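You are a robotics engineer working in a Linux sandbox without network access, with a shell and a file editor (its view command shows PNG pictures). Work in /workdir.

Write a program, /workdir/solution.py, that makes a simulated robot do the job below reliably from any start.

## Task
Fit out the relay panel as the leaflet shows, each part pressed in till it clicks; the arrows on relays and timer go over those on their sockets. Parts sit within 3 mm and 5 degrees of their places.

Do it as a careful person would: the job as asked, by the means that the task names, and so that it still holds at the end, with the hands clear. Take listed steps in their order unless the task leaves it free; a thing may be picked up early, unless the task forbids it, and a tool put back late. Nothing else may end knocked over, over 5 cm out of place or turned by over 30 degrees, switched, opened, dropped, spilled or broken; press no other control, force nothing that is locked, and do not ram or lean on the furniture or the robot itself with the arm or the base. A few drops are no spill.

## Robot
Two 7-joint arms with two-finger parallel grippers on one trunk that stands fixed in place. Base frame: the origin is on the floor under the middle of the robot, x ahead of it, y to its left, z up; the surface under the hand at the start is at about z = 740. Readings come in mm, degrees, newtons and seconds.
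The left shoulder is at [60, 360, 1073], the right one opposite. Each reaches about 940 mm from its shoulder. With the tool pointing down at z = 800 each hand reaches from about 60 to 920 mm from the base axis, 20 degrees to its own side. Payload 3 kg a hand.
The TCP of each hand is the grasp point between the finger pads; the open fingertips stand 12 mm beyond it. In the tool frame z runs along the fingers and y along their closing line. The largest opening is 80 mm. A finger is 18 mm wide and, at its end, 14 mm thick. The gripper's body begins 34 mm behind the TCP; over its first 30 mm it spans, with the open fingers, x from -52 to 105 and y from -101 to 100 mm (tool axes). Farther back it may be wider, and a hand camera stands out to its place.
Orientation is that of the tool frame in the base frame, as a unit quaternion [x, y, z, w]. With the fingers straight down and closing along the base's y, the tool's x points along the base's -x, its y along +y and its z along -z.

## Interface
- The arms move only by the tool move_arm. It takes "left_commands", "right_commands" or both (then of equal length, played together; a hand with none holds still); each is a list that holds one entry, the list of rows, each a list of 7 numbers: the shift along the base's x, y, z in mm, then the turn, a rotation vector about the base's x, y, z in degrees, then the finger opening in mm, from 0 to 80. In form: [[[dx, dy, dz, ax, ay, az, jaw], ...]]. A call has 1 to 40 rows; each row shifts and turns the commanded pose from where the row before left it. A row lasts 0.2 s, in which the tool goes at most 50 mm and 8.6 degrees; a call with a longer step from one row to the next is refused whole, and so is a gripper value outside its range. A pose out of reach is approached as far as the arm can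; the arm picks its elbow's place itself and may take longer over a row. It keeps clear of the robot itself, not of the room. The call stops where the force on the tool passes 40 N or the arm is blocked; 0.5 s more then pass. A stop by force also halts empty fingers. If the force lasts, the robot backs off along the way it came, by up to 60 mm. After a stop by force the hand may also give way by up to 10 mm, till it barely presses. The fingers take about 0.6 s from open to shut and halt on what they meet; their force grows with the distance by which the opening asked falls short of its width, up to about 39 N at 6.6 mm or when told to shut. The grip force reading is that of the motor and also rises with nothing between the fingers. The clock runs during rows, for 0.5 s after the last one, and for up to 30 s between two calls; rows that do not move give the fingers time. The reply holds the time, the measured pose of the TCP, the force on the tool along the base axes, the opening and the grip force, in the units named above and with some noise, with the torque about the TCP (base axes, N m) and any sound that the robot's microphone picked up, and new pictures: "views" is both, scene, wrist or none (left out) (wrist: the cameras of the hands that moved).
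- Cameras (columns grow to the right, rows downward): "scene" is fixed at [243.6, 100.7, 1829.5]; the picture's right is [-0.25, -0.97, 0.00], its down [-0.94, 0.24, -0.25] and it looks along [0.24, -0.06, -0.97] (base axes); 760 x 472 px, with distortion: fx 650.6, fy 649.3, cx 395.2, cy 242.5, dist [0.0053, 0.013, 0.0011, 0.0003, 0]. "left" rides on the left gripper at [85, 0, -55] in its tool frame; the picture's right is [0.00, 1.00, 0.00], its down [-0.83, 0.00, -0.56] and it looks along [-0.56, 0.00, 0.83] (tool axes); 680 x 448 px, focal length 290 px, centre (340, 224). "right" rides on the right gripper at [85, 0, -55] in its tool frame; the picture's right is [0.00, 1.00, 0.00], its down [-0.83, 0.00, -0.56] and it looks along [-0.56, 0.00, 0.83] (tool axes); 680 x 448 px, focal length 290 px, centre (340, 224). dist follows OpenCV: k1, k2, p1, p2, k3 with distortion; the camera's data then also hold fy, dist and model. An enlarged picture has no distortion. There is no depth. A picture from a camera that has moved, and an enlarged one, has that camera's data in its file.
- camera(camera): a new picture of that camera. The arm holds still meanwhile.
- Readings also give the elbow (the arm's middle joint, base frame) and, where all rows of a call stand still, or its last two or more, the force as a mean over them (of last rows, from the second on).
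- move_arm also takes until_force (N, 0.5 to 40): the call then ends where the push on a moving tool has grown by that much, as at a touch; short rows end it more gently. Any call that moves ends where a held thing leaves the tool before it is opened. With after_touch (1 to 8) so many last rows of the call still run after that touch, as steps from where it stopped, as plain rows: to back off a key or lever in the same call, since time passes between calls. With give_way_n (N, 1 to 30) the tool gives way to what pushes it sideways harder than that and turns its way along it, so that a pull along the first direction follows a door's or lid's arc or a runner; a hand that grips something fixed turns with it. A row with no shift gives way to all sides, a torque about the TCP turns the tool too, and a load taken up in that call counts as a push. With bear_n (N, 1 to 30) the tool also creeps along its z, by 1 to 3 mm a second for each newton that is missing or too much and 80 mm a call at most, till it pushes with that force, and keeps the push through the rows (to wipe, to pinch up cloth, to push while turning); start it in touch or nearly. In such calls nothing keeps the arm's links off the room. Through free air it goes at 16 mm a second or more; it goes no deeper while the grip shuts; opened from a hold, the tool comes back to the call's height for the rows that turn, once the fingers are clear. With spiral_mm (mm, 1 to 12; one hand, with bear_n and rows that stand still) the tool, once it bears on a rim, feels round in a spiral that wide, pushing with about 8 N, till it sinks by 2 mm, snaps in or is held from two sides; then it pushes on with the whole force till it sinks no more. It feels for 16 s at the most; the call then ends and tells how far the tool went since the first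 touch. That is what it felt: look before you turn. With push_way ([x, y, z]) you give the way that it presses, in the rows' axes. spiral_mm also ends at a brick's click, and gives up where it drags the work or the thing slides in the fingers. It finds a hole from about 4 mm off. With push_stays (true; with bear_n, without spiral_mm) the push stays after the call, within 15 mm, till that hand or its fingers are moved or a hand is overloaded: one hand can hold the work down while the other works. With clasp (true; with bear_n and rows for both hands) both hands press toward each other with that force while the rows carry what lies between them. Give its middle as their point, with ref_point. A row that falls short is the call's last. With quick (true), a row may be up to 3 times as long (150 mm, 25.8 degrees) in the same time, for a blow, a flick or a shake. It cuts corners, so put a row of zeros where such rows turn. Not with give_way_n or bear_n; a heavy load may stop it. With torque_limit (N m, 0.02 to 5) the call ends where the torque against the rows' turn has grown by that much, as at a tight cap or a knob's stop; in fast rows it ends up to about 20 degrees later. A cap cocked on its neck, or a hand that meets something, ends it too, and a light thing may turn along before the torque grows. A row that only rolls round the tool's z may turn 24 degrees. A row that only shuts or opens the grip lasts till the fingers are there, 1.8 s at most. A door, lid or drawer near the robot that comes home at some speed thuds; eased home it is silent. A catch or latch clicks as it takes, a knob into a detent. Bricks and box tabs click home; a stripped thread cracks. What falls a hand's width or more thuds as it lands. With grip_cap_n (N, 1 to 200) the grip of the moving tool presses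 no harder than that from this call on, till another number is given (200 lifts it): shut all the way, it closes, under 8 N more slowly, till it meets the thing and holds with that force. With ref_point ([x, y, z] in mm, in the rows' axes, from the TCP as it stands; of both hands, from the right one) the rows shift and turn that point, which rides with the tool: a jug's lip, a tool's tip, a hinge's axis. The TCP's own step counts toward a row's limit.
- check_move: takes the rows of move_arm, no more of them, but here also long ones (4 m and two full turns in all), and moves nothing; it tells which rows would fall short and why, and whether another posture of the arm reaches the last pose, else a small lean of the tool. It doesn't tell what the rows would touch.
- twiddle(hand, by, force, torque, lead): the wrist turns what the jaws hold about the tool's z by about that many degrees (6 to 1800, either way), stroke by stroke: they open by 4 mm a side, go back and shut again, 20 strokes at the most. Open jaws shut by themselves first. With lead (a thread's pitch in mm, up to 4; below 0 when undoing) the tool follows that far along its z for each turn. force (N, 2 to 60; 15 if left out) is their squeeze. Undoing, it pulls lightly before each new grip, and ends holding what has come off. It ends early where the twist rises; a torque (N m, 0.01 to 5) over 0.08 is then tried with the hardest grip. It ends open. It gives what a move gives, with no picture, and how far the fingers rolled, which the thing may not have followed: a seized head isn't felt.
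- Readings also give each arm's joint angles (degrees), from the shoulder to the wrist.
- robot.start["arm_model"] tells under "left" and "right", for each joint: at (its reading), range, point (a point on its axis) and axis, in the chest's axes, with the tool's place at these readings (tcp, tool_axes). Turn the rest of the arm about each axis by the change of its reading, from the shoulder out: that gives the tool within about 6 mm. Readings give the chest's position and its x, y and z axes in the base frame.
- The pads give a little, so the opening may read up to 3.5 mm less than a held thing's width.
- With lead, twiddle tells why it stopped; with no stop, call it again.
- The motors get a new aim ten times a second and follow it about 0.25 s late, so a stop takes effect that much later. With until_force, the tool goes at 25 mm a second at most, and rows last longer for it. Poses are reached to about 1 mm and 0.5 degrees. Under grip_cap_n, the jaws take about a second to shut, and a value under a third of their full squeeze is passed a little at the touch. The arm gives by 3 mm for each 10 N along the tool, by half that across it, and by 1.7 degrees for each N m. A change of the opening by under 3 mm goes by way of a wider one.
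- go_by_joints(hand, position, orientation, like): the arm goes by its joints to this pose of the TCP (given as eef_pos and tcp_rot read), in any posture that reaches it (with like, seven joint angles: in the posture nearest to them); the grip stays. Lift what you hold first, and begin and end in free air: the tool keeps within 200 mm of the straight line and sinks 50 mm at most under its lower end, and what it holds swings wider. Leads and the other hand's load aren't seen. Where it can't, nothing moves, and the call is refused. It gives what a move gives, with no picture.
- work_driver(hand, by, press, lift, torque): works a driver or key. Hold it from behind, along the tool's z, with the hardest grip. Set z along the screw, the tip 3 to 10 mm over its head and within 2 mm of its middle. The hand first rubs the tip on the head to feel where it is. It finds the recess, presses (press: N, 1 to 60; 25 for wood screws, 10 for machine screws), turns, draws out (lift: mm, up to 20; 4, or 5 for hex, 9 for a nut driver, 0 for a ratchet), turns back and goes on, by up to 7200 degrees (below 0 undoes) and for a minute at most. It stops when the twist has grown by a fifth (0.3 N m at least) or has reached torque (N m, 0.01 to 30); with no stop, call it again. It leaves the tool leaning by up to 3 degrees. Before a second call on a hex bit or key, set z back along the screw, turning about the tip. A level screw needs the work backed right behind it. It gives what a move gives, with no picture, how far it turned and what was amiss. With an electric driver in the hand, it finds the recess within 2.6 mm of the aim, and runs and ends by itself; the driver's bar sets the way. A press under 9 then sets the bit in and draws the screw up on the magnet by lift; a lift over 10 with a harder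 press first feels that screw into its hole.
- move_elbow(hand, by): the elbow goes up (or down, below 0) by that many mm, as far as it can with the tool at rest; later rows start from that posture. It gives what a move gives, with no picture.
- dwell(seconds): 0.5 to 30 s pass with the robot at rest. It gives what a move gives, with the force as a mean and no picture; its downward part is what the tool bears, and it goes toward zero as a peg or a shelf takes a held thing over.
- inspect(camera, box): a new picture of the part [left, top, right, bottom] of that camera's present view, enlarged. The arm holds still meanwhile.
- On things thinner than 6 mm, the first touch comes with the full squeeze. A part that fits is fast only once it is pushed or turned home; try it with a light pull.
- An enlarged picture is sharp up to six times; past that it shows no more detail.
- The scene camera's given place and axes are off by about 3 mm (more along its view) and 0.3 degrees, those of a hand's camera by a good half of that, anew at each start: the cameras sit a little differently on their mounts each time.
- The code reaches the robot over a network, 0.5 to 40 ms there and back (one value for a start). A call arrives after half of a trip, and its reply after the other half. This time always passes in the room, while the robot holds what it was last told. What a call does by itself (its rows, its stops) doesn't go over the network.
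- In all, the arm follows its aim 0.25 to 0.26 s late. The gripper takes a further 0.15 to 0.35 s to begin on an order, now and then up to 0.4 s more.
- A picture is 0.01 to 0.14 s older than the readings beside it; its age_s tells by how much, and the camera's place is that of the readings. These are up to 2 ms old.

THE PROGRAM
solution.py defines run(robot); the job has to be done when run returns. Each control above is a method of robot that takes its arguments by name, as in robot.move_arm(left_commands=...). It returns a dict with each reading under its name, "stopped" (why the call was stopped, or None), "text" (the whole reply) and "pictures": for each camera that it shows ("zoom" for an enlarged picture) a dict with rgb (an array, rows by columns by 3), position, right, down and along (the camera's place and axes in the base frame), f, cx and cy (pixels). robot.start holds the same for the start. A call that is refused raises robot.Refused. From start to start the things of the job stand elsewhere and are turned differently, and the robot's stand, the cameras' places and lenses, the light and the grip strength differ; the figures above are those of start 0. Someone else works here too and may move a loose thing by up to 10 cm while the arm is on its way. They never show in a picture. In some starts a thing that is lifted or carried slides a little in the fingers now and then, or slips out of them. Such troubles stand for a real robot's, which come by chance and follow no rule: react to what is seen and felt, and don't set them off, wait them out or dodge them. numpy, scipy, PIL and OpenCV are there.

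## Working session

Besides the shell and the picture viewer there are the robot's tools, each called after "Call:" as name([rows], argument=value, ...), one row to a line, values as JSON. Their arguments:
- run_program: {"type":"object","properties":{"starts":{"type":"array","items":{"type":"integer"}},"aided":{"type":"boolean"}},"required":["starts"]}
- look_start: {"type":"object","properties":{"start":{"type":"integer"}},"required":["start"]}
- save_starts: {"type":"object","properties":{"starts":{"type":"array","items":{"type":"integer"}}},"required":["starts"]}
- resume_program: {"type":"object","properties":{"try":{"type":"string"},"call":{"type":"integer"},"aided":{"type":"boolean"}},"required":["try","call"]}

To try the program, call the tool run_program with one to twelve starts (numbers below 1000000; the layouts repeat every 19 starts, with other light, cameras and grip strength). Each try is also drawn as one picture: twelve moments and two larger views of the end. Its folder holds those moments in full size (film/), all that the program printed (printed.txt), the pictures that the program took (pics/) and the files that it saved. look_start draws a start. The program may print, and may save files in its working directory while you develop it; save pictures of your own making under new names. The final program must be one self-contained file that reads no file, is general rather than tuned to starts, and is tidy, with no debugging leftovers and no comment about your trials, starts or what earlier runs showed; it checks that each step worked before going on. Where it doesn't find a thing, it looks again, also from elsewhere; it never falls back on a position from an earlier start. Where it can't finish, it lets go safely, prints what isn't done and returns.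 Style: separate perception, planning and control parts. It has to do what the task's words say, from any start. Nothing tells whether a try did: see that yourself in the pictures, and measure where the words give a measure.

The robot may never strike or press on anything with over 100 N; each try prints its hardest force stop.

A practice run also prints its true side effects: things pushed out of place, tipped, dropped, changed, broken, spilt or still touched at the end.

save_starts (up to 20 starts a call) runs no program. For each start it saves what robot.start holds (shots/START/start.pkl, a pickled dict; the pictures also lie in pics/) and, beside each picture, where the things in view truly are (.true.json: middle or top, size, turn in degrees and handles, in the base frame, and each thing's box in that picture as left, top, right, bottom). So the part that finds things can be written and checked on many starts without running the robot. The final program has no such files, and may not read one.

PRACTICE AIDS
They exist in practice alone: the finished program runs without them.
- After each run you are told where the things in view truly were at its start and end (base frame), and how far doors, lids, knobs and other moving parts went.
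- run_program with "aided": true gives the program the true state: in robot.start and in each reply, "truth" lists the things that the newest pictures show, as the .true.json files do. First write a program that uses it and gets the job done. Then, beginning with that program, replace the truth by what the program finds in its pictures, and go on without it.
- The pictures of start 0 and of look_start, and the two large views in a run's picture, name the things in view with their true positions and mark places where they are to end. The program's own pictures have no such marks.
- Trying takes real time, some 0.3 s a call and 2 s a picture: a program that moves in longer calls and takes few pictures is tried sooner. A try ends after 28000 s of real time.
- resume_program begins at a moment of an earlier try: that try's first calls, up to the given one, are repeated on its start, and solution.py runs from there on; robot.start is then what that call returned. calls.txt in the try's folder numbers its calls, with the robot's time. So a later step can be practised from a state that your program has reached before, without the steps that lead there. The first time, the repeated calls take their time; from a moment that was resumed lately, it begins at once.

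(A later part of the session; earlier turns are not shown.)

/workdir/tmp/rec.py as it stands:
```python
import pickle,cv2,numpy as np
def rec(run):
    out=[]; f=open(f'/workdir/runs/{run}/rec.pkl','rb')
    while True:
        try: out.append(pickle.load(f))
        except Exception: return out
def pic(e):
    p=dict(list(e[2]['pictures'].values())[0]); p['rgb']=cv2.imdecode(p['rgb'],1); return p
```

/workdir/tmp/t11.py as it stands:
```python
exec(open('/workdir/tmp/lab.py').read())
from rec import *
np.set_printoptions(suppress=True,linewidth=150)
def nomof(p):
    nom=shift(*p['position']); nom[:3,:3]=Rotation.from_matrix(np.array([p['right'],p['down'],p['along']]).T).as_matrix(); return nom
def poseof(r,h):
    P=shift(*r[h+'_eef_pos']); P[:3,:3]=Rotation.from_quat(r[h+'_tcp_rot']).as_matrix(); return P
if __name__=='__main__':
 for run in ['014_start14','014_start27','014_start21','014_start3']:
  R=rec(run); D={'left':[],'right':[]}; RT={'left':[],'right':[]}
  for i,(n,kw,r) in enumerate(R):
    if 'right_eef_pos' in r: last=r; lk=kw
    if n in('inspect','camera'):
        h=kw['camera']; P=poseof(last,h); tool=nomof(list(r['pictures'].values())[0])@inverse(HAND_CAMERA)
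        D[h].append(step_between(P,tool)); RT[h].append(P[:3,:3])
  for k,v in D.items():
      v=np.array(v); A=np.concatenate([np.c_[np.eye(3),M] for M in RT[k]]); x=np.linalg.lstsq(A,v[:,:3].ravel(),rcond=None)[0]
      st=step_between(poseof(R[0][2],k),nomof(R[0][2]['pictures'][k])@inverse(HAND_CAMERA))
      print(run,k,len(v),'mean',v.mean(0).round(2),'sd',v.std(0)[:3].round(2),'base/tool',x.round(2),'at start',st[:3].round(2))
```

```bash
cd /workdir; cat src/p4c_moves.py src/p4d_choice.py src/p5_control.py
```

```text
# ======================================================================================
# Planning: grasps and moves
# ======================================================================================

FINGER_GAPS = [(8.0, 0.0), (5.0, 0.6), (3.0, 2.5), (2.0, 4.0)]  # room on each side of a part, and its cost
PUT_DOWN_COST = 12.0


@functools.lru_cache(maxsize=None)
def grasps_of(kind):
    """All tool poses, in a part's frame, in which the gripper can hold it; their widths and costs."""
    found = []
    for hold in kind.holds:
        gripper = np.r_[finger_points(hold.width + 4), BODY_POINTS[BODY_POINTS[:, 2] > -50]]
        for sign, lean in itertools.product((1, -1), np.arange(-180, 180, 11.25)):
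            axes, along = np.eye(4), Y if hold.across[2] else -Z
            axes[:3, :3] = np.c_[np.cross(sign * hold.across, along), sign * hold.across, along]
            for (i, spot), (j, setback) in itertools.product(enumerate(hold.spots), enumerate(hold.setbacks)):
                pose = shift(*spot) @ axes @ turn(Y, lean) @ shift(z=-setback)
                points = carry(pose, gripper)
                if not any(solid.holds(points, 1.0).any() for solid in kind.bulk):
                    found.append((pose, hold.width, hold.cost + 0.8 * i + 0.7 * j))
    return [np.array(values) for values in zip(*found)]


def pinches_of(part, terrain):
    """The same for squeezing whatever sticks out of a part that lies so that no grasp fits."""
    points, found = carry(part.pose, outside_points(part.kind.bulk, 3.0)), []
    axes = np.r_[part.pose[:3, :3].T, -part.pose[:3, :3].T]
    for yaw, tilt, roll in grid(range(0, 360, 15), range(-36, 37, 12), range(-26, 27, 13)):
        tool = tool_pose(part.position, yaw, tilt) @ turn(X, roll)
        x, y, z = carry(inverse(tool), points).T
        askew = angle_between(axes, tool[:3, 1]).min()
        for slide, depth in itertools.product((-10, -5, 0, 5, 10), (6, 10, 15, 22)):
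            tip = z[np.abs(x - slide) < 10].min() + depth
            between = y[(np.abs(x - slide) < 10) & (z < tip + 1.5)]
            found.append((tool @ shift(slide, (between.min() + between.max()) / 2, tip - FINGERTIP),
                          2 * np.ceil(np.ptp(between) / 2), askew / 5 + 60 / depth + abs(slide) / 4))
    tools, widths, costs = (np.array(values) for values in zip(*found))
    usable = terrain.room(tools, BODY_POINTS, 4.5) > 2
    for width in np.unique(widths):
        some = usable & (widths == width)
        usable[some] = terrain.room(tools[some], finger_points(width + 4, 0), 1.5) > 0
    best = np.flatnonzero(usable)[np.argsort(costs[usable])[:600]]
    return inverse(part.pose) @ tools[best], widths[best], costs[best]


def stance_costs(terrain, reaches, tools, widths, steepest, give=0.0):
    """For tool poses at which the fingers shut or open: the cost for each arm, and the best gap.

    With some give, the usual margins are waived and the hand may come that much too low.
    """
    care = 0.0 if give else 1.0
    lean = angle_between(tools[:, :3, 2], -Z)
    roll = np.abs(90 - angle_between(tools[:, :3, 1], Z))
    costs, gaps = np.full((len(reaches), len(tools)), np.inf), np.zeros(len(tools))
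    left = np.flatnonzero((lean < steepest) & (roll < 40))
    margins = np.array([reach.margin(tools[left]) for reach in reaches]) + 6 * (1 - care)
    costs[:, left] = np.where(margins > 0, np.maximum(25 - margins, 0) / 10 + lean[left] / 25, np.inf)
    left = left[margins.max(axis=0) > 0]
    left = left[terrain.room(tools[left], BODY_POINTS, 3 + 4.5 * care) > 4 * care - give]
    crowding = np.full(len(tools), np.inf)
    for (gap, price), width in itertools.product(FINGER_GAPS, np.unique(widths[left])):
        trying = left[(widths[left] == width) & (gaps[left] == 0) & (width + 2 * gap <= OPEN)]
        fingers = finger_points(width + 2 * gap, width)
        fitting = trying[terrain.room(tools[trying], fingers, 1.5 * care) > care - give]
        for distance in (12, 24, 36):
            rolled = fitting[roll[fitting] > 3]
            caught = rolled[terrain.room(backed(tools[rolled], distance), fingers, 1.5) < 1]
            fitting = np.setdiff1d(fitting, caught)
        gaps[fitting] = gap
        crowding[fitting] = (price + 1.0 * (terrain.room(tools[fitting], fingers, 4.5) < 1)
                             + 1.5 * (terrain.room(tools[fitting], BODY_POINTS, 18) < 8))
    return costs + crowding + roll / 10 + give, gaps


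def wariness(tools, mishaps):
    """A price for each tool pose that is much like one at which a pick went wrong."""
    price = np.zeros(len(tools))
    for pose in mishaps:
        distance = np.linalg.norm(tools[:, :3, 3] - pose[:3, 3], axis=1)
        twist = angle_between(tools[:, :3, 1], pose[:3, 1])
        angle = angle_between(tools[:, :3, 2], pose[:3, 2]) + np.minimum(twist, 180 - twist)
        price += 8 * np.exp(-(distance / 12) ** 2 - (angle / 25) ** 2)
    return np.where(price < 20, price, np.inf)


@dataclass
class Move:
    """A part taken by one hand and brought to its seat or to a free place."""

    part: Thing
    side: str
    grasp: np.ndarray
    width: float
    pinch: bool  # the part may turn any way as the fingers shut
    gap: float  # room on each side as the fingers come down
    goal: np.ndarray
    release: float  # the same as they let go
    slot: Slot
    cost: float


class MovePlanner:
    """Finds the cheapest moves for one part; held is the move that has it in the hand already."""

    def __init__(self, part, others, world, reaches, held=None, pinch=False):
        self.part, self.held, self.pinch = part, held, held.pinch if held else pinch
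        self.sides, self.reaches = list(reaches), list(reaches.values())
        self.terrain = Terrain(others, world.table)
        self.grasps, self.widths, self.costs = pinches_of(part, self.terrain) if pinch else grasps_of(part.kind)
        if held:
            self.grasps, self.widths = np.r_[[held.grasp], self.grasps], np.r_[held.width, self.widths]
            self.costs, self.gaps = np.r_[0.0, self.costs], np.zeros(len(self.grasps))
            self.picks = np.full((len(reaches), len(self.grasps)), np.inf)
            self.picks[self.sides.index(held.side), 0] = 0.0
        else:
            tools = part.pose @ self.grasps
            for give in (0.0, 1.0) if pinch else (0.0,):
                stances, self.gaps = stance_costs(self.terrain, self.reaches, tools, self.widths, 60.0, give)
                self.picks = stances + self.costs + wariness(tools, world.mishaps)  # by arm and grasp
                if np.isfinite(self.picks).any():
                    break
        self.takeable = np.isfinite(self.picks).any(axis=1)

    def stances(self, poses, useful=None, steepest=60.0, give=8.0):
        """Costs by arm, pose and grasp, and gaps by pose and grasp, for the part at these poses."""
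        chosen = np.arange(len(self.grasps)) if useful is None else np.flatnonzero(useful)
        costs = np.full((len(self.reaches), len(poses), len(self.grasps)), np.inf)
        gaps = np.zeros(costs.shape[1:])
        for k, pose in enumerate(poses):
            tools = pose @ self.grasps
            costs[:, k, chosen], gaps[k, chosen] = stance_costs(
                self.terrain, self.reaches, tools[chosen], self.widths[chosen], steepest)
            for allowance in (1.5, give) if self.held else ():
                if np.isinf(costs[self.sides.index(self.held.side), k, 0]):
                    costs[:, k, :1], gaps[k, :1] = stance_costs(
                        self.terrain, self.reaches, tools[:1], self.widths[:1], steepest + 6, allowance)
        return costs, gaps

    def seatings(self, seats):
        """The same for pressing the part in, which wants a hand that hardly leans."""
        costs, gaps = self.stances(seats, steepest=24.0, give=1.5)
        return costs + 3 * (angle_between(self.grasps[:, :3, 2], -Z) / 11.25) ** 2, gaps

    def moves(self, goals, costs, gaps, slot=None):
        """The moves to these goals, the cheapest first."""
        total = costs + self.picks[:, None]
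        best = np.argwhere(np.isfinite(total))[np.argsort(total[np.isfinite(total)])[:40]]
        return [Move(self.part, self.sides[arm], self.grasps[k], self.widths[k], self.pinch,
                     self.gaps[k], goals[goal], gaps[goal, k], slot, total[arm, goal, k])
                for arm, goal, k in best]

    def free_spots(self, near, count, takers, avoid):
        """Roomy places near a point, in reach of an arm that can bring the part and of a taker."""
        places, free, inland = self.terrain.level_ground()
        ease = np.array([reach.ease(places + 30 * Z) for reach in self.reaches])
        ease = np.minimum(ease[self.takeable].max(axis=0), ease[takers].max(axis=0))
        merits = (np.minimum(free, 80) + np.minimum(ease, 40) + np.minimum(inland, 150)
                  - 0.2 * np.linalg.norm(places - near, axis=1))
        usable = (free > 0.65 * self.part.kind.radius) & (ease > -40)
        for place in avoid:
            usable &= np.linalg.norm(places - place, axis=1) > 140
        spots = []
        while usable.any() and len(spots) < count:
            spots.append(places[usable][np.argmax(merits[usable])])
            usable &= np.linalg.norm(places - spots[-1], axis=1) > 60
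        return spots

    def resting_places(self, rests, spots, near):
        """Poses in which the part may rest on these spots, priced for a long way and for the table's edge."""
        kind = self.part.kind
        poses = [shift(*spot[:2], spot[2] + kind.height_at_rest(rest)) @ turn(Z, yaw) @ rest
                 for spot in spots for rest in rests for yaw in range(0, 360, 30)]
        poses = [pose for pose, room in zip(poses, self.terrain.room(poses, kind.skin, 7.5)) if room > -1]
        outline = self.terrain.table.astype(np.float32)
        inland = np.array([cv2.pointPolygonTest(outline, pose[:2, 3].tolist(), True) for pose in poses])
        ways = np.array([np.linalg.norm(pose[:3, 3] - near) for pose in poses])
        return poses, np.maximum(130 - inland, 0) / 12 + np.maximum(ways - 150, 0) / 100

    def onto(self, place, slot=None):
        """Moves that put the part down, or seat it, at this pose."""
        useful = np.isfinite(self.picks).any(axis=0)
        return self.moves([place], *(self.seatings([place]) if slot else self.stances([place], useful)), slot)

    def toward(self, slot, panel, detours):
        """Moves that seat the part, or that begin a way there with so many put-downs."""
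        kind = self.part.kind
        seats = [panel.pose @ slot.seat @ symmetry for symmetry in kind.symmetries]
        seating, gaps = self.seatings(seats)
        if detours == 0:
            return self.moves(seats, seating, gaps, slot)
        last_leg = seating.min(axis=1) + self.costs
        takers = np.isfinite(last_leg).any(axis=1)
        if not (takers.any() and self.takeable.any()):
            return []
        near = (self.part.position + seats[0][:3, 3]) / 2
        rests, count = [(kind.rests[:1], 10), (kind.rests[:5], 4), (kind.rests, 14)][detours - 1]
        places, prices = self.resting_places(rests, self.free_spots(near, count, takers, []), near)
        useful = np.isfinite(np.r_[last_leg, self.picks]).any(axis=0) if detours == 1 else None
        costs, gaps = self.stances(places, useful)
        prices = prices + PUT_DOWN_COST
        onward = prices + np.min(costs + last_leg[:, None], axis=(0, 2))
        for _ in range(detours - 1):
            again = np.min(costs + onward[:, None], axis=1, initial=np.inf) + self.costs
            onward = np.minimum(onward, prices + np.min(costs + again[:, None], axis=(0, 2)))
        return self.moves(places, costs + onward[:, None], gaps)

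    def aside(self, avoid):
        """Moves that take the part out of the way of these places."""
        if not self.takeable.any():
            return []
        spots = self.free_spots(self.part.position, 6, self.takeable, avoid)
        rests = [placed(self.part.pose, np.zeros(3))] if self.pinch else self.part.kind.rests
        places, prices = self.resting_places(rests, spots, self.part.position)
        costs, gaps = self.stances(places, np.isfinite(self.picks).any(axis=0))
        lying = np.array([place[2, 2] < 0.9 for place in places], bool)
        return self.moves(places, costs + (prices + PUT_DOWN_COST * lying)[:, None], gaps)
# ======================================================================================
# Planning: the next move
# ======================================================================================

def moves_toward(slot, parts, things, world, reaches, put_downs=(0, 1, 2)):
    """The moves that bring any of these parts nearer to a slot, the cheapest first."""
    planners = [MovePlanner(part, [thing for thing in things if thing is not part], world, reaches)
                for part in parts]
    moves = []
    for detours in put_downs:
        if not moves or moves[0].cost > detours * PUT_DOWN_COST + 5:
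            moves += [move for planner in planners for move in planner.toward(slot, world.panel, detours)]
            moves.sort(key=lambda move: move.cost)
    return moves


def next_moves(slot, world, reaches):
    """Moves for a part of the slot's kind or, if others are in its way, for one of those."""
    seat = world.panel.pose @ slot.seat
    squatters = [part for part in world.loose() if on_seat(part, slot.kind, seat)]
    parts = [part for part in world.loose() if part.kind is slot.kind]
    parts = [part for part in parts if part in squatters][:1] or parts
    places = [seat[:3, 3]] + [part.position for part in parts]
    blockers = [part for part in squatters if part not in parts]
    if not blockers:
        moves = moves_toward(slot, parts, world.things, world, reaches)
        moves = moves or moves_toward(slot, parts, world.things, world, reaches, [3])
        if moves:
            return moves
        near = sorted(world.loose(), key=lambda thing: np.linalg.norm(thing.position - places, axis=1).min())
        near = [thing for thing in near if thing not in parts or len(parts) > 1][:4]
        for group in [[thing] for thing in near] + [near]:
            others = [part for part in parts if part not in group]
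            if moves_toward(slot, others, world.apart_from(*group), world, reaches):
                blockers = group
                break
    for part, pinch in [(part, False) for part in blockers] + [(part, True) for part in blockers + parts]:
        moves = MovePlanner(part, world.apart_from(part), world, reaches, pinch=pinch).aside(places)
        if moves:
            return moves
    return []


def on_seat(part, kind, seat):
    """Whether a part lies where a part of this kind would come down to its seat."""
    points = carry(part.pose, part.kind.skin)
    return np.isfinite(Thing(kind, seat).top_at(points)).any()
# ======================================================================================
# Control
# ======================================================================================

STILL = np.zeros(6)
MOST_ROWS = 40
PICTURE_SIZE, FOCAL = np.array([680, 448]), 290.0


class Arm:
    """One arm with its gripper and its camera."""

    def __init__(self, robot, side):
        self.robot, self.side, self.readings = robot, side, robot.start
        self.reach = Reach(side, robot.start["chest position"])
        self.rest = tool_pose([400, -400 * self.reach.sign, 1300])  # out of the other arm's way
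        self.aim, self.jaw = self.pose, OPEN  # what the arm was last told
        self.tone, self.mount = None, np.eye(4)
        self.camera_offsets = []  # between where the readings and the pictures have the camera

    @property
    def pose(self):
        pose = shift(*self.readings[f"{self.side}_eef_pos"])
        pose[:3, :3] = Rotation.from_quat(self.readings[f"{self.side}_tcp_rot"]).as_matrix()
        return pose

    @property
    def width(self):
        return self.readings[f"{self.side}_width"]

    @property
    def force(self):
        return np.array(self.readings[f"{self.side}_wrist_force"])

    @property
    def clicked(self):
        heard = [line for line in self.readings["text"].splitlines() if line.startswith("heard")]
        return any("snap" in line or "click" in line for line in heard)

    def commands(self, steps):
        return {f"{self.side}_commands": [[[*map(float, step), float(self.jaw)] for step in steps]]}

    def steps_through(self, poses):
        return [step_between(a, b) for a, b in zip([self.aim] + poses, poses)]

    def send(self, steps, **options):
        """Plays rows; tells whether all of them ran."""
        for first in range(0, len(steps), MOST_ROWS):
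            rows = steps[first:first + MOST_ROWS]
            self.readings = self.robot.move_arm(**self.commands(rows), **options)
            self.aim = functools.reduce(stepped, rows, self.aim)
            if self.readings["stopped"]:
                self.aim = self.pose
                return False
        return True

    def can_follow(self, corners):
        """Asks the robot whether the arm reaches every pose on the way through these corners."""
        poses = self.reach.path([self.aim] + corners)
        poses = poses[::-int(np.ceil(len(poses) / MOST_ROWS))][::-1]
        try:
            reply = self.robot.check_move(**self.commands(self.steps_through(poses)))
        except self.robot.Refused:
            return False
        return "fall short" not in reply["text"]

    def square_up(self):
        """Brings the elbow back over the line from the shoulder to the wrist if it has strayed."""
        joints = self.readings[f"{self.side}_joint angles"]
        if abs(joints[2]) < 15:
            return
        joints = self.reach.joints(self.aim, joints[3])
        with contextlib.suppress(self.robot.Refused):
            self.readings = self.robot.go_by_joints(
                hand=self.side, position=self.aim[:3, 3].tolist(), like=[float(angle) for angle in joints],
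                orientation=Rotation.from_matrix(self.aim[:3, :3]).as_quat().tolist())
            if self.readings["stopped"]:
                self.aim = self.pose
                raise Trouble("the hand was stopped on its way")

    def glide(self, goal):
        """Goes straight to a pose: briskly with empty fingers, gently with a part in them."""
        for _ in range(2):
            poses = self.reach.line(self.aim, goal, 1.0 if self.jaw else 2.0)
            if not self.send(self.steps_through(poses)):
                raise Trouble("the hand was stopped on its way")
            distance, angle = gap_between(self.pose, goal)
            if distance < 4 and angle < 2:
                return
            self.aim = self.pose
        if distance > 12 or angle > 6:
            raise Trouble("the arm fell short")

    def follow(self, corners):
        """Goes through free air from corner to corner, feeling its way where it goes straight down."""
        for corner in corners:
            step = step_between(self.aim, corner)
            if np.abs(step[[0, 1, 3, 4, 5]]).max() > 3:
                for stop in self.reach.stages(self.aim, corner):
                    self.square_up()
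                    self.glide(stop)
            elif step[2] > 0:
                self.glide(corner)
            elif not self.creep(corner, 5.0, 6.0):
                raise Trouble("the hand met something on its way down")

    def creep(self, goal, pace, force):
        """Goes toward a pose at this many mm a row till the force grows; tells whether it got there.

        In free air, where the hand ends up corrects the notion of its aim, a little each time.
        """
        step = step_between(self.aim, goal)
        count = int(np.ceil(max(np.linalg.norm(step[:3]) / pace, np.linalg.norm(step[3:]) / 3, 1)))
        arrived = self.send([step / count] * count, until_force=float(force))
        if np.linalg.norm(self.force) < 2.5:
            miss = step_between(self.aim, self.pose)
            self.aim = stepped(self.aim, miss * (0.3 if np.linalg.norm(miss) < 2.5 else 1.0))
        return arrived

    def relax(self):
        """Takes the strain out of the arm."""
        if np.linalg.norm(self.force) > 2.5:
            self.send([step_between(self.aim, self.pose)])

    def set_jaw(self, opening):
        opening = min(opening, OPEN)
        if opening != self.jaw:
            self.jaw = opening
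            self.send([STILL] * 3)

    def picture(self, target=None, span=None):
        """A picture of the hand camera; with a span, enlarged to about that many mm round the target."""
        camera = self.pose @ HAND_CAMERA
        if span is None:
            picture = self.robot.camera(camera=self.side)["pictures"][self.side]
        else:
            x, y, depth = carry(inverse(camera), target)
            half = PICTURE_SIZE / 2 * np.clip(FOCAL * span / depth / PICTURE_SIZE[1], 1 / 6, 1)
            middle = np.clip(PICTURE_SIZE / 2 + FOCAL * np.array([x, y]) / depth, half, PICTURE_SIZE - half)
            box = np.r_[middle - half, middle + half].tolist()
            picture = self.robot.inspect(camera=self.side, box=box)["pictures"]["zoom"]
        self.camera_offsets.append(camera[:3, 3] - picture["position"])
        return {**picture, "position": picture["position"] + np.mean(self.camera_offsets, axis=0)}

    def view(self, target=None, span=None):
        return View(self.picture(target, span), self.width, self.tone, self.mount)
```

```bash
cd /workdir; cat src/p6_job.py; cat tmp/hook.py; cat tmp/st.py
```

```text
# ======================================================================================
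# The job
# ======================================================================================

# Where a hand stops to look over its half of the table: x, y outward, and its yaw outward.
SURVEYS = [[(400, 340, 0), (400, 115, 0), (620, 115, 0), (620, 340, 0)],
           [(480, 400, 30), (330, 200, -20), (520, 30, -40), (700, 230, 20)]]
HOVER = 42.0
EMPTY = 5.0  # shut fingers that are no farther apart hold nothing
TRIES_PER_SLOT = 20
REPEATS = 6  # of one and the same trouble


class Job:
    """Brings the parts to their slots, one hand at a time."""

    def __init__(self, robot):
        self.arms = {side: Arm(robot, side) for side in ("left", "right")}
        self.reaches = {side: arm.reach for side, arm in self.arms.items()}
        self.arm = self.arms["left"]  # the one at work
        self.world = World()
        self.held = None  # the move whose part is in its hand
        self.studied = set()  # the parts seen from close by since anything moved them
        self.scene_of_work = None  # where things may have changed last

    # ---------------------------------------------------------------- getting about

    def terrain(self):
        return Terrain(self.world.things, self.world.table)

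    def way_to(self, goal):
        arm, held = self.arm, self.held
        load = carry(inverse(held.grasp), held.part.kind.skin) if held else np.zeros((0, 3))
        return route(arm.reach, self.terrain(), arm.aim, goal, arm.jaw, load)

    def go(self, goal):
        self.arm.follow(self.way_to(goal))

    def can_go(self, goal):
        try:
            return self.arm.can_follow(self.way_to(goal))
        except Trouble:
            return False

    def park(self):
        if gap_between(self.arm.pose, self.arm.rest)[0] > 20:
            self.go(self.arm.rest)

    def use(self, side):
        if side != self.arm.side:
            self.park()
            self.arm = self.arms[side]

    def use_nearer_arm(self, place):
        ease = {side: reach.ease(place[None] + 150 * Z)[0] for side, reach in self.reaches.items()}
        if ease[self.arm.side] < 0:
            self.use(max(ease, key=ease.get))

    # ---------------------------------------------------------------- looking

    def look(self, target, wishes, span=None, subject=None):
        """Views of a place, taken by the hand at work from the wished directions."""
        if not self.held:
            self.arm.set_jaw(OPEN)
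        screens = [thing for thing in self.world.things
                   if thing.kind is LEAFLET or (subject and thing is not subject and not thing.kind.flat)]
        views = []
        for tool in viewpoints(self.arm.reach, self.terrain(), screens, target, wishes):
            if self.can_go(tool):
                self.go(tool)
                views.append(self.arm.view(target, span))
        return views

    def survey(self, stops):
        """Both hands look over the whole table from high up."""
        self.park()
        views = []
        for arm in self.arms.values():
            arm.set_jaw(OPEN)
            pictures, outward = [], -arm.reach.sign
            for x, y, yaw in stops:
                arm.follow([tool_pose([x, outward * y, 1050], outward * yaw, 12)])
                pictures.append(arm.picture())
            arm.follow([arm.rest])
            arm.tone = mat_tone(pictures) if arm.tone is None else arm.tone
            views += [View(picture, OPEN, arm.tone, arm.mount) for picture in pictures]
        if self.world.table is None:
            self.world.table = table_outline(views)
            self.reaches["right"].wall = self.world.table[:, 1].min()
        self.world.update(views)
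        self.studied.clear()

    def settle_doubts(self):
        """Looks from close by at what might be a part that is lacking."""
        doubts, self.world.doubts = self.world.doubts, []
        for part in doubts:
            if self.world.lacking([part.kind]):
                self.world.things.append(part)
                self.use_nearer_arm(part.position)
                self.study(part)

    def find_everything(self):
        self.settle_doubts()
        for stops in SURVEYS:
            if not self.world.complete():
                self.survey(stops)
                self.settle_doubts()

    def look_round(self, place):
        """Finds the things anew, first round a place and then, if need be, all over the table."""
        self.use_nearer_arm(place)
        self.world.update(self.look(np.r_[place[:2], TABLE + 20], WIDE_VIEWS))
        self.studied.clear()
        self.find_everything()

    def calibrate(self):
        """Finds from views of the panel how the working hand's camera sits on its mount."""
        for _ in range(3):
            panel = self.world.panel
            self.scene_of_work = panel.position
            views = self.look(panel.position + 19 * Z, MOUNT_VIEWS, 220)
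            others = [thing for thing in self.world.things if not thing.kind.flat]
            mount, pose, support = fit_mount(views, PANEL.shape, panel.pose, others)
            if support > 0.5:
                self.arm.mount = mount
                return self.world.set_pose(panel, pose)
            self.survey(SURVEYS[0])

    def study(self, part):
        """Looks at a part from close by to find just how it lies; forgets it if it is not there."""
        self.scene_of_work = part.position
        views, sighting = [], Sighting(part, 0.0, 0.0)
        for wishes in (CLOSE_VIEWS, OTHER_VIEWS):
            views += self.look(part.position, wishes, 2.4 * part.kind.radius + 45, part)
            if len(views) > 1:
                sighting = examine(self.world.evidence(part, views), part.position, 120)
                part.pose = sighting.thing.pose
                if sighting.edges > 0.74 or sighting.colours < -0.15:
                    break
        if not sighting.borne_out or sighting.edges < 0.55:
            self.world.things.remove(part)
            return False
        self.world.refit_boards(views, part.position)
        self.studied.add(part)
        return True

    # ---------------------------------------------------------------- choosing

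    def feasible(self, move):
        """Whether there is a free way for a move, and the arm can follow it."""
        self.use(move.side)
        arm, goal = self.arm, move.goal @ move.grasp
        terrain = Terrain(self.world.apart_from(move.part), self.world.table)
        start = arm.aim if self.held else move.part.pose @ move.grasp
        load = carry(inverse(move.grasp), move.part.kind.skin)
        try:
            corners = [] if self.held else route(arm.reach, self.terrain(), arm.aim, start, arm.jaw)
            corners += route(arm.reach, terrain, start, goal, move.width, load)
        except Trouble:
            return False
        return arm.can_follow(corners)

    def first_feasible(self, moves):
        ordered = sorted(moves, key=lambda move: move.cost - 1.0 * (move.side == self.arm.side))
        return next((move for move in ordered[:6] + ordered[6::8] if self.feasible(move)), None)

    def choose(self, slot):
        """The next move for a slot, once the part to be moved has been seen from close by."""
        while True:
            move = self.first_feasible(next_moves(slot, self.world, self.reaches))
            if move and move.part in self.studied:
                return move
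            unseen = [part for part in self.world.loose() if part.kind is slot.kind and part not in self.studied]
            if not any(part.kind is slot.kind for part in self.world.loose()):
                raise Trouble(f"no {slot.kind.name} is found")
            if not move and not unseen:
                raise Trouble(f"no way is seen to bring the {slot.kind.name}")
            if not move:
                self.use_nearer_arm(unseen[0].position)
            part = move.part if move else unseen[0]
            if not self.study(part):
                raise Trouble(f"the {part.kind.name} is not where it was")

    def choose_for_held(self, slot):
        """The best move for the part in the hand as it sits there now."""
        held, world = self.held, self.world
        planner = MovePlanner(held.part, world.things, world, self.reaches, held)
        goal = world.seat_for(held.goal, held.slot) if held.slot else held.goal
        options = [lambda: planner.onto(goal, held.slot)] if slot else []
        if slot and slot.kind is held.part.kind:
            options += [functools.partial(planner.toward, slot, world.panel, detours) for detours in range(3)]
        options.append(lambda: planner.aside([world.panel.position]))
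        for option in options:
            move = self.first_feasible(option())
            if move:
                return move
        raise Trouble(f"no place is seen for the {held.part.kind.name}")

    # ---------------------------------------------------------------- handling

    def check_hold(self):
        width = self.arm.width
        if not (width > EMPTY if self.held.pinch else abs(width - self.held.width) < 4.5):
            raise Trouble(f"the {self.held.part.kind.name} is not in the fingers")

    def pick(self, move):
        arm, part, world = self.arm, move.part, self.world
        self.scene_of_work = part.position
        self.go(backed(part.pose @ move.grasp, HOVER))
        arm.set_jaw(move.width + 2 * move.gap)
        views = [arm.view()]
        sighting = refine(world.evidence(part, views), part.pose, freedom=ON_TABLE)
        tool = sighting.thing.pose @ move.grasp
        world.mishaps.append(tool)
        if not sighting.borne_out or world.disturbed(views, part.position):
            raise Trouble("things do not lie as they did")
        self.studied.discard(part)
        for height, pace in [(HOVER - 5, 3), (15, 4), (0, 2)]:
            if not arm.creep(backed(tool, height), pace, 5.0):
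                break
        if gap_between(arm.pose, tool)[0] > 3.0:
            raise Trouble(f"the fingers met something above the {part.kind.name}")
        arm.set_jaw(0.0)
        move.grasp = move.grasp @ shift(*carry(inverse(tool), arm.pose[:3, 3]) * [1, 0, 1])
        self.held = move
        world.things.remove(part)
        self.check_hold()
        self.lift()
        world.mishaps.pop()

    def lift(self):
        """Draws the held part up a little, and leaves it alone if it is fast."""
        arm, kind = self.arm, self.held.part.kind
        arm.relax()
        came_up = arm.creep(raised(arm.aim, 22), 3.0, 20.0)
        self.check_hold()
        if not came_up:
            self.let_go()
            raise Trouble(f"the {kind.name} does not come up")

    def measure(self):
        """Finds how the part sits in the hand and, over a slot, where the panel is."""
        arm, held = self.arm, self.held
        self.check_hold()
        kind, middle = held.part.kind, (arm.pose @ inverse(held.grasp))[:3, 3]
        views = [arm.view(middle - 10 * Z, 2 * kind.radius + 40)] + ([arm.view()] if held.slot else [])
        sighting = fit_in_hand(views[:1], kind, views[0].tool @ inverse(held.grasp))
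        if not sighting.borne_out:
            raise Trouble(f"the {kind.name} is not seen in the fingers")
        held.part.pose, held.grasp = sighting.thing.pose, inverse(sighting.thing.pose) @ views[0].tool
        if held.slot and not self.world.refit_panel(views, held.part):
            self.world.update(self.look(self.world.panel.position, WIDE_VIEWS), SCENERY)

    def line_up(self, slot):
        """Carries the held part over its goal, and corrects the plan by what is seen there."""
        for _ in range(5):
            self.go(raised(self.held.goal @ self.held.grasp, HOVER))
            self.measure()
            self.held = self.choose_for_held(slot)
            distance, angle = gap_between(self.arm.pose, raised(self.held.goal @ self.held.grasp, HOVER))
            if distance < 8 and angle < 6:
                return
        raise Trouble(f"the {self.held.part.kind.name} does not come into line")

    def let_go(self):
        """Opens the hand just enough and lifts it off the part."""
        arm, held = self.arm, self.held
        self.scene_of_work = arm.pose[:3, 3]
        arm.relax()
        held.part.pose = tidied(held.part.kind, arm.pose @ inverse(held.grasp))
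        arm.set_jaw(max(held.width, arm.width) + 2 * held.release)
        self.held = None
        self.world.things.append(held.part)
        if not arm.creep(raised(arm.aim, HOVER), 4.0, 6.0):
            raise Trouble("the fingers caught on something")

    def put_down(self):
        arm, tool = self.arm, self.held.goal @ self.held.grasp
        if arm.creep(raised(tool, HOVER - 5), 3.0, 4.0) and arm.creep(raised(tool, 4), 4.0, 4.0):
            if arm.creep(raised(tool, -3), 0.6, 2.5):
                arm.creep(raised(tool, -25), 1.0, 2.5)
        self.check_hold()
        if arm.pose[2, 3] > tool[2, 3] + 9:
            raise Trouble("something lies in the way")
        self.let_go()

    def press_in(self):
        """Brings the held part down on its seat and presses it; tells whether it clicked."""
        arm, held = self.arm, self.held
        above = held.part.kind.entry + 3.5
        tool = held.goal @ held.grasp
        if not (arm.creep(raised(tool, HOVER - 5), 3.0, 4.0) and arm.creep(raised(tool, above + 3), 4.0, 4.0)):
            return False
        self.measure()
        tool = self.world.seat_for(held.goal, held.slot) @ held.grasp
        if gap_between(arm.pose, raised(tool, above))[0] > 6 or not arm.creep(raised(tool, above), 1.0, 4.0):
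            return False
        for force in (16.0, 24.0, 32.0):
            way = arm.aim[2, 3] - tool[2, 3] + 0.3 * force + 1.5
            arm.creep(raised(arm.aim, -way), 0.8, max(force - arm.force[2], 2.0))
            if arm.clicked:
                return True
        return False

    def confirm(self, part, slot):
        """Checks by eye that a part is home."""
        world = self.world
        views = [self.arm.view(part.position, 2 * part.kind.radius + 60)]
        glance = refine(world.evidence(part, views), world.seat_for(part.pose, slot), 4.0, UP_OR_DOWN)
        at_a_glance = glance.borne_out and world.in_slot(glance.thing.pose, slot)
        if not (at_a_glance or self.study(part) and world.in_slot(part.pose, slot)):
            raise Trouble(f"the {part.kind.name} is not home")
        world.seat(part, slot)

    def deliver(self, slot):
        """Takes the held part to its slot, or to a place on the way there."""
        for _ in range(3):
            self.line_up(slot)
            if not self.held.slot:
                return self.put_down()
            part = self.held.part
            if self.press_in():
                self.let_go()
                return self.confirm(part, slot)
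            self.check_hold()
            self.lift()
        raise Trouble(f"the {self.held.part.kind.name} does not click in")

    def lay_aside(self):
        """Puts the held part on a free place or, failing that, down where it is."""
        arm = self.arm
        try:
            self.held.slot = None
            self.held = self.choose_for_held(None)
            self.go(raised(self.held.goal @ self.held.grasp, HOVER))
            self.put_down()
        except Trouble:
            if self.held and arm.width > EMPTY:
                arm.creep(raised(arm.aim, TABLE - arm.aim[2, 3]), 2.0, 3.0)
                self.let_go()

    def empty_hand(self):
        """Gets rid of a part that is still in the hand, and lifts the hand clear."""
        arm = self.arm
        arm.send([STILL] * 3)
        if self.held and arm.width > EMPTY:
            arm.relax()
            if arm.creep(raised(arm.aim, 12), 1.0, 5.0):
                self.lay_aside()
            else:
                self.let_go()
        if self.held:
            print(f"The {self.held.part.kind.name} is out of the fingers.")
            self.held, self.scene_of_work = None, arm.pose[:3, 3]
        if arm.pose[2, 3] < TABLE + 130:
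            arm.creep(raised(arm.aim, TABLE + 130 - arm.aim[2, 3]), 5.0, 10.0)

    # ---------------------------------------------------------------- the whole

    def prepare(self):
        for arm in self.arms.values():
            arm.follow([raised(arm.aim, max(1040 - arm.aim[2, 3], 1)), arm.rest])
        for stops in SURVEYS:
            if any(self.world.lacking(kinds) for kinds, _ in SCENERY):
                self.survey(stops)
        if self.world.lacking([PANEL]):
            raise Trouble("the panel is not found")
        for side in reversed(self.arms):
            self.use(side)
            self.calibrate()
        self.find_everything()

    def advance(self, slot):
        """Makes one move toward filling a slot."""
        move = self.choose(slot)
        if move.part.kind is slot.kind and self.world.in_slot(move.part.pose, slot, 0.8):
            self.world.seat(move.part, slot)
        else:
            self.pick(move)
            if move.pinch:
                self.lay_aside()
                self.look_round(self.scene_of_work)
            else:
                self.deliver(slot)

    def fill(self, slot):
        upset, troubles = False, []
        for _ in range(TRIES_PER_SLOT):
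            try:
                if upset:
                    self.empty_hand()
                    self.look_round(self.scene_of_work)
                upset = False
                self.advance(slot)
            except (Trouble, self.arm.robot.Refused) as trouble:
                print(f"{slot.name}: {trouble}")
                upset = True
                troubles.append(str(trouble))
                if troubles.count(troubles[-1]) > REPEATS:
                    break
            if slot in self.world.seated:
                return print(f"{slot.name}: home")
        raise Trouble(f"the {slot.name} could not be fitted")

    def do(self):
        self.prepare()
        for slot in SLOTS:
            self.fill(slot)

    def finish(self):
        if self.world.table is not None:
            self.empty_hand()
            self.park()


def run(robot):
    job = Job(robot)
    for stage in (job.do, job.finish):
        try:
            stage()
        except (Trouble, robot.Refused) as trouble:
            print(f"Given up: {trouble}")
    undone = [slot.name for slot in SLOTS if slot not in job.world.seated]
    print("Not done: " + ", ".join(undone) if undone else "All parts are home.")


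# ---- dev hook ----
import pickle, time, traceback
_real_run = run
JOB = []
class _Rec:
    def __init__(s, robot):
        s.r, s.start, s.Refused = robot, robot.start, robot.Refused
        s.f = open('rec.pkl', 'wb'); s.n = 0; s.log = open('log.txt', 'w', buffering=1); s.dump('start', {}, robot.start); s.truth = {}; s.dropped = set(); s.rng = np.random.default_rng((int(np.asarray(robot.start["pictures"]["scene"]["rgb"]).sum()) if INJECT else 0) + SEED)
    def dump(s, name, kw, reply):
        r = dict(reply)
        r['pictures'] = {k: {**p, 'rgb': cv2.imencode('.png', np.asarray(p['rgb']))[1]} for k, p in (reply.get('pictures') or {}).items()}
        pickle.dump((name, kw, r), s.f); s.f.flush()
    def inject(s, kw):
        h = 'left' if 'left_commands' in kw else 'right'; rows = np.array(kw[h + '_commands'][0]); job = JOB[0]
        level = np.linalg.norm(rows.sum(0)[:2])
        if not (job.held and level > 30 and len(job.world.seated) not in s.dropped and s.rng.random() < abs(INJECT)): return s.r.move_arm(**kw)
        k = s.rng.integers(max(len(rows) - 3, 1))
        if INJECT < 0:
            at = carry(inverse(job.world.panel.pose), job.arm.aim[:3, 3] + np.cumsum(rows[:, :3], 0)); over = np.flatnonzero((np.abs(at[:, 0]) < 135) & (np.abs(at[:, 1]) < 65))
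            if not len(over): return s.r.move_arm(**kw)
            k = max(s.rng.choice(over[:max(1, len(over) - 1)]) - s.rng.integers(1, 3), 0)
        s.dropped.add(len(job.world.seated))
        rows = np.r_[rows, np.zeros((4, 7))][:k + 4]; rows[k:, 6] = min(job.held.width + 10, 80)
        s.r.move_arm(**{h + '_commands': [rows.tolist()]}); s.n += 1
        r = dict(s.r.move_arm(**{h + '_commands': [[[0.] * 7] * 3]})); r['stopped'] = 'INJECTED slip'; s.dump('filler', {}, {})
        print('INJECT', job.held.part.kind.name, r[h + '_eef_pos'], file=s.log)
        return r
    def __getattr__(s, name):
        def call(**kw):
            s.n += 1
            try: r = s.inject(kw) if name == 'move_arm' and INJECT else getattr(s.r, name)(**kw)
            except s.Refused as e:
                s.dump(name, kw, {'refused': str(e)}); print(f'#{s.n} REFUSED', e, file=s.log); raise
            s.dump(name, kw, r)
            if name == 'move_arm':
                h = 'left' if 'left_commands' in kw else 'right'; rows = np.array(kw[h + '_commands'][0])
                extra = [l[:90] for l in r['text'].split('\n') if l.startswith('heard') or 'reach' in l or 'leant' in l]
                print(f"#{s.n} t{r['time']:.0f} {h[0]} n{len(rows)} d{np.round(rows.sum(0)[:3],1).tolist()} uf{kw.get('until_force',0):.0f} -> {r[h+'_eef_pos']} F{r[h+'_wrist_force']} w{r[h+'_width']}", (r['stopped'] or '')[:95], *extra, file=s.log)
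            elif name == 'go_by_joints': h = kw['hand']; print(f"#{s.n} joints {h[0]} -> {r[h+'_eef_pos']} {r[h+'_joint angles']} {r['stopped']}", file=s.log)
            else: print(f'#{s.n} {name}', r['text'][:150] if name == 'check_move' and 'short' in r['text'] else '', file=s.log)
            return r
        return call
def _fmt(v):
    if isinstance(v, Sighting): return f'S({_fmt(v.thing)} c{v.colours:.2f} e{v.edges:.2f})'
    if isinstance(v, Thing): return f'{v.kind.name}@{_fmt(v.pose)}'
    if isinstance(v, Move): return f'Move({_fmt(v.part)} {v.side} grasp{np.round(v.grasp[:3,3],1).tolist()} lean{angle_between(v.grasp[:3,2],-Z):.1f} w{v.width} gap{v.gap:.1f} {"PINCH" * v.pinch} rel{v.release} -> {_fmt(v.goal)} {v.slot and v.slot.name} c{v.cost:.1f})'
    if isinstance(v, Slot): return v.name
    if isinstance(v, np.ndarray) and v.shape == (4, 4): return f'{np.round(v[:3,3],1).tolist()}y{heading(v[:3,0]):.1f}t{angle_between(v[:3,2],Z):.1f}'
    if isinstance(v, np.ndarray): return str(np.round(v, 1).tolist())
    if isinstance(v, (float, np.floating)): return f'{v:.2f}'
    if isinstance(v, tuple): return '(' + ', '.join(map(_fmt, v)) + ')'
    if isinstance(v, (bool, np.bool_, str, type(None))): return str(v)
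    if isinstance(v, list) and not v: return '[]'
    if isinstance(v, list) and v and isinstance(v[0], Sighting): return ' '.join(map(_fmt, v))
    return '.'
def _trace(log):
    def wrap(f, name, pre, post=None):
        def g(*a, **k):
            if pre: print('>', name, *[_fmt(x) for x in a[1:]], file=log)
            t = time.time()
            try: r = f(*a, **k)
            except Trouble as e: print('!', name, e, file=log); raise
            if r is not None or post: print('<', name, _fmt(r), post(*a) if post else '', f'[{time.time()-t:.1f}s]', file=log)
            return r
        return g
    for n in 'survey look_round calibrate study settle_doubts choose choose_for_held pick let_go put_down press_in confirm empty_hand fill'.split(): setattr(Job, n, wrap(getattr(Job, n), n, True))
    World.refit_panel = wrap(World.refit_panel, 'refit_panel', False, lambda w, *a: _fmt(w.panel))
    World.update = wrap(World.update, 'update', False, lambda w, *a: ' | '.join(_fmt(t) for t in w.things))
    for n in ('disturbed',): setattr(World, n, wrap(getattr(World, n), n, False))
    World.in_slot = wrap(World.in_slot, 'in_slot', False, lambda w, s, slot, *a: _fmt(s) + ' seat ' + _fmt(w.panel.pose @ slot.seat))
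    G = globals()
    _init, _view, _study = Job.__init__, View.__init__, G['examine']
    def init(job, robot): _init(job, robot); JOB.append(job)
    Job.__init__ = init
    states = open('states.pkl', 'wb'); _choose = Job.choose
    def state(job): w = job.world; return dict(n=job.arm.robot.n, table=w.table, things=[(t.kind.name, t.pose) for t in w.things], seated={s.name: w.things.index(t) for s, t in w.seated.items()}, mishaps=w.mishaps, mounts={h: a.mount for h, a in job.arms.items()}, tones={h: a.tone for h, a in job.arms.items()}, offsets={h: np.mean(a.camera_offsets, 0) for h, a in job.arms.items()})
    for n in ('choose', 'study', 'pick', 'look_round'):
        def saver(job, *a, f=getattr(Job, n), n=n):
            pickle.dump((n, state(job)), states); states.flush(); return f(job, *a)
        setattr(Job, n, saver)
    G['fit_in_hand'] = wrap(G['fit_in_hand'], 'fit_in_hand', False, lambda v, k, p: 'from ' + _fmt(p))
    G['fit_mount'] = wrap(G['fit_mount'], 'fit_mount', False)
    G['examine'] = wrap(G['examine'], 'examine', False)
    _find = G['find']; _wfind = wrap(_find, 'find', False); G['find'] = lambda k, c, *a: (_wfind if c else _find)(k, c, *a)
    _refine = G['refine']
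    def refine2(evidence, pose, reach=3.0, freedom=None):
        r = _refine(evidence, pose, reach, freedom)
        if freedom is UP_OR_DOWN: print('< glance', _fmt(r), file=log)
        if freedom is ON_TABLE: print('< hover', _fmt(r), 'from', _fmt(pose), file=log)
        return r
    G['refine'] = refine2
    _next, pinched, rng = G['next_moves'], {}, np.random.default_rng(int(time.time() * 1000) % 9999)
    def next2(slot, world, reaches):
        moves = _next(slot, world, reaches)
        if INJECT and moves and pinched.setdefault(slot, rng.random() < 0.12):
            part = moves[0].part; planner = MovePlanner(part, world.apart_from(part), world, reaches, pinch=True)
            planner.picks = planner.picks + 30 * rng.random(planner.picks.shape[1])
            if part in JOB[0].studied: pinched[slot] = False
            return planner.aside([world.panel.position]) or moves
        return moves
    G['next_moves'] = next2
def run(robot):
    cv2.setNumThreads(1)
    r = _Rec(robot); _trace(r.log); t = time.time()
    import builtins
    G = globals(); lines = []
    def quiet(*a, **k):
        if 'file' in k: return builtins.print(*a, **k)
        builtins.print('PRINT', *a, file=r.log)
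        if not str(a[0]).endswith(': home') and lines.count(a[0]) < 2: builtins.print(f'#{r.n}', *a)
        lines.append(a[0])
    G['print'] = quiet
    _real_run(r); builtins.print('real', round(time.time() - t), 'cpu', round(time.process_time()))
exec(open('/workdir/tmp/t11.py').read().rsplit('if __name__',1)[0])
KINDS={k.name:k for k in KN.values()}
def truth(r):
    T=r.get('truth') or []; return T if isinstance(T,list) else sum([v['things'] if isinstance(v,dict) else v for v in T.values()],[])
def fmt(p): return f'{np.round(p[:3,3],1).tolist()}y{heading(p[:3,0]):.1f}t{angle_between(p[:3,2],Z):.1f}'
def fs(s): return f'{s.thing.kind.name}@{fmt(s.thing.pose)} c{s.colours:.2f} e{s.edges:.2f}'
class Run:
    def __init__(s,run):
        s.R=rec(run); s.states=[]; f=open(f'/workdir/runs/{run}/states.pkl','rb')
        while True:
            try: s.states.append(pickle.load(f))
            except Exception: break
    def state(s,n): return [st for _,st in s.states if st['n']<=n][-1]
    def world(s,n):
        st=s.state(n); w=World(); w.table=st['table']; w.things=[Thing(KINDS[k],p) for k,p in st['things']]
        w.seated={sl:w.things[st['seated'][sl.name]] for sl in SLOTS if sl.name in st['seated']}; w.mishaps=list(st['mishaps']); return w
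    def reaches(s,n):
        r={h:Reach(h,s.R[0][2]['chest position']) for h in('left','right')}; r['right'].wall=s.state(n)['table'][:,1].min(); return r
    def reading(s,n): return [e[2] for e in s.R[:n+1] if 'left_width' in e[2]][-1]
    def view(s,n):
        st=s.state(max(n,s.states[0][1]['n'])); h=s.R[n][1]['camera']; p=pic(s.R[n]); p['position']=p['position']+st['offsets'][h]
        v=View(p,s.reading(n)[h+'_width'],st['tones'][h],st['mounts'][h]); v.rgb=p['rgb']; return v
    def truth(s,n,name=''): return [(t['name'],t['centre'],t['yaw'],t['tilt']) for t in truth(s.R[n][2]) if name in t['name']]
def show(ims,cols=3,size=(510,336)):
    ims=[cv2.resize(np.asarray(i,np.uint8),size) for i in ims]
    while len(ims)%cols: ims.append(0*ims[0])
    cv2.imwrite('/workdir/tmp/m.png',np.vstack([np.hstack(ims[i:i+cols]) for i in range(0,len(ims),cols)])[...,::-1])
```

```bash
cd /workdir; cat tmp/l2.sh tmp/lg.sh tmp/mont.py; sh tmp/l2.sh 022_start70 585 645 200
```

```text
#!/bin/bash
/workdir/tmp/lg.sh $1 $2 $3 400 | grep -v "^#[0-9]* t[0-9]* [lr] n[0-9]* d.* uf0 [^S]*$\|joints\|settle_doubts\|in_slot False\|< choose Move\|> choose\|< update\|refit_panel True\|empty_hand\|< study True\|< find" | sed 's/ from \[.*//; s/ \[[0-9.]*s\]//' | cut -c1-${4:-175}
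#!/bin/bash
# lg.sh run from_call to_call [width]
awk -v a=$2 -v b=$3 '/^#[0-9]+/{n=substr($1,2)+0} n>=a&&n<=b' /workdir/runs/$1/log.txt | grep -v "inspect\|camera\|check_move $\|disturbed False" | sed 's/stopped in row \([0-9]*\) ([a-z]* hand): the force on the tool changed.*the comma/STOP\1/' | cut -c1-${4:-190}
import sys; sys.path.insert(0,'/workdir/tmp')
from rec import *
R=rec(sys.argv[1]); ims=[]
for n in map(int,sys.argv[2:]):
    im=pic(R[n])['rgb'].copy(); cv2.putText(im,str(n),(5,25),0,0.8,(255,255,0),2); ims.append(cv2.resize(im,(510,336)))
while len(ims)%3: ims.append(0*ims[0])
cv2.imwrite('/workdir/tmp/m.png',np.vstack([np.hstack(ims[i:i+3]) for i in range(0,len(ims),3)])[...,::-1])
#585 t883 l n8 d[0.2, -0.2, -14.7] uf5 -> [460.8, -123.9, 767.8] F[1.0, 0.5, -1.0] w31.3 
#587 t887 l n8 d[0.0, 0.0, 22.0] uf20 -> [460.6, -123.5, 790.3] F[1.1, -0.5, -0.1] w14.6 
#590 t896 l n10 d[0.0, -0.0, -46.0] uf6 -> [727.0, 18.1, 824.2] F[0.2, -0.2, -0.3] w14.5 
< fit_in_hand S(orange plug@[728.4, 18.7, 810.2]y11.4t0.1 c0.81 e0.91)
< choose_for_held Move(orange plug@[728.4, 18.7, 810.2]y11.4t0.1 left grasp[-1.3, -0.4, 14.1] lean0.0 w15.0 gap0.0  rel8.0 -> [728.0, 18.4, 768.3]y11.0t0.0 orange plug X2 c1.5) 
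> press_in
#594 t898 l n2 d[-0.9, -0.9, -4.7] uf4 -> [726.2, 17.0, 818.9] F[0.1, 0.1, -0.7] w14.5 
#595 t900 l n6 d[0.2, 0.2, -20.9] uf4 -> [725.4, 17.3, 798.8] F[-0.4, 0.4, 0.2] w14.5 
< fit_in_hand S(orange plug@[734.4, 19.7, 780.4]y11.0t2.7 c0.36 e0.73)
#598 t902 l n7 d[-6.1, -0.7, 1.5] uf4 -> [719.8, 16.6, 799.8] F[-0.2, -0.1, -0.6] w14.5 
#599 t908 l n25 d[0.0, 0.0, -19.2] uf17 -> [720.9, 16.0, 789.4] F[-0.2, 0.1, 1.0] w14.5 STOP25
#600 t911 l n14 d[0.0, 0.0, -11.1] uf23 -> [721.3, 16.0, 789.1] F[-4.5, 2.9, 19.0] w14.5 
#601 t913 l n4 d[0.0, 0.0, -2.4] uf13 -> [722.4, 15.9, 789.1] F[-5.9, 3.8, 24.4] w14.5 
< press_in False 
#603 t916 l n8 d[0.0, 0.0, 22.0] uf20 -> [721.2, 16.4, 811.3] F[-0.1, 1.1, -0.9] w14.5 
#605 t918 l n1 d[-1.9, 0.5, -0.0] uf6 -> [719.0, 18.1, 844.7] F[-0.3, -0.8, 0.3] w14.5 
#606 t920 l n4 d[0.3, -0.5, -15.9] uf6 -> [719.0, 16.3, 829.6] F[0.2, 0.0, 0.8] w14.5 
< fit_in_hand S(orange plug@[719.6, 16.9, 815.7]y11.0t3.2 c0.80 e0.92)
< choose_for_held Move(orange plug@[719.6, 16.9, 815.7]y11.0t3.2 left grasp[-1.7, -0.4, 14.1] lean0.9 w15.0 gap0.0  rel8.0 -> [728.0, 18.4, 768.3]y11.0t0.0 orange plug X2 c1.6) 
#612 t924 l n4 d[0.0, 0.0, -16.0] uf6 -> [726.2, 18.0, 825.2] F[-0.6, 0.2, -1.0] w14.5 
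< fit_in_hand S(orange plug@[727.7, 18.5, 811.4]y10.6t0.1 c0.82 e0.91)
< choose_for_held Move(orange plug@[727.7, 18.5, 811.4]y10.6t0.1 left grasp[-1.5, -0.4, 14.0] lean0.9 w15.0 gap0.0  rel8.0 -> [728.2, 18.5, 768.3]y11.0t0.0 orange plug X2 c1.6) 
> press_in
#616 t926 l n2 d[0.5, 0.0, -5.4] uf4 -> [726.1, 18.0, 818.7] F[-0.3, 0.5, -0.6] w14.5 
#617 t928 l n6 d[0.2, -0.1, -20.8] uf4 -> [726.2, 18.2, 797.7] F[-0.3, 0.8, -0.2] w14.5 
< fit_in_hand S(orange plug@[744.5, 22.1, 774.7]y11.1t6.2 c0.41 e0.63)
< press_in False 
#620 t931 l n8 d[0.0, 0.0, 22.0] uf20 -> [726.7, 17.9, 820.8] F[0.7, -0.8, -0.2] w14.5 
#623 t936 l n4 d[0.0, 0.0, -16.0] uf6 -> [712.1, 15.3, 836.0] F[-0.3, 0.1, -1.4] w14.5 
< fit_in_hand S(orange plug@[712.0, 15.9, 822.2]y10.8t6.3 c0.84 e0.94)
< choose_for_held Move(orange plug@[712.0, 15.9, 822.2]y10.8t6.3 left grasp[-1.6, -0.4, 14.1] lean0.8 w15.0 gap0.0  rel8.0 -> [728.0, 18.8, 768.3]y11.0t0.0 orange plug X2 c1.5) 
#629 t942 l n10 d[0.0, 0.0, -46.0] uf6 -> [726.8, 18.3, 824.1] F[0.4, -0.2, -0.3] w14.5 
< fit_in_hand S(orange plug@[728.0, 18.9, 810.2]y10.8t0.2 c0.82 e0.93)
< choose_for_held Move(orange plug@[728.0, 18.9, 810.2]y10.8t0.2 left grasp[-1.4, -0.4, 13.9] lean0.8 w15.0 gap0.0  rel8.0 -> [727.9, 18.7, 768.3]y11.0t0.0 orange plug X2 c1.5) 
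> press_in
#633 t944 l n2 d[0.0, -0.1, -5.1] uf4 -> [726.9, 19.1, 818.4] F[-0.6, -0.3, 0.0] w14.5 
#634 t946 l n6 d[-0.1, -0.3, -20.7] uf4 -> [726.0, 17.9, 797.9] F[0.7, 0.3, -0.1] w14.5 
< fit_in_hand S(orange plug@[744.7, 23.3, 774.3]y10.8t6.4 c0.39 e0.63)
< press_in False 
#637 t950 l n8 d[0.0, 0.0, 22.0] uf20 -> [726.7, 17.7, 820.1] F[0.4, 0.2, -0.6] w14.5 
PRINT orange plug X2: the orange plug does not click in
#639 t954 l n12 d[0.0, 0.0, 12.0] uf5 -> [727.3, 17.4, 833.1] F[-0.5, -0.5, 0.1] w14.5 
< choose_for_held Move(orange plug@[744.7, 23.3, 774.3]y10.8t6.4 left grasp[-16.6, -2.0, 25.7] lean5.4 w15.0 gap0.0  rel8.0 -> [771.0, 162.0, 754.3]y0.0t0.0 None c0.2) 
#643 t963 l n6 d[0.0, 0.0, -30.0] uf6 -> [754.7, 159.7, 822.5] F[0.5, 0.0, 0.2] w14.5 
> put_down
#644 t964 l n2 d[-0.1, 0.1, -5.1] uf4 -> [754.6, 160.3, 817.2] F[0.0, 0.1, 0.2] w14.5 
#645 t966 l n9 d[-0.0, -0.1, -33.1] uf4 -> [754.0, 159.6, 783.2] F[-0.4, 0.0, -0.7] w14.5 
```

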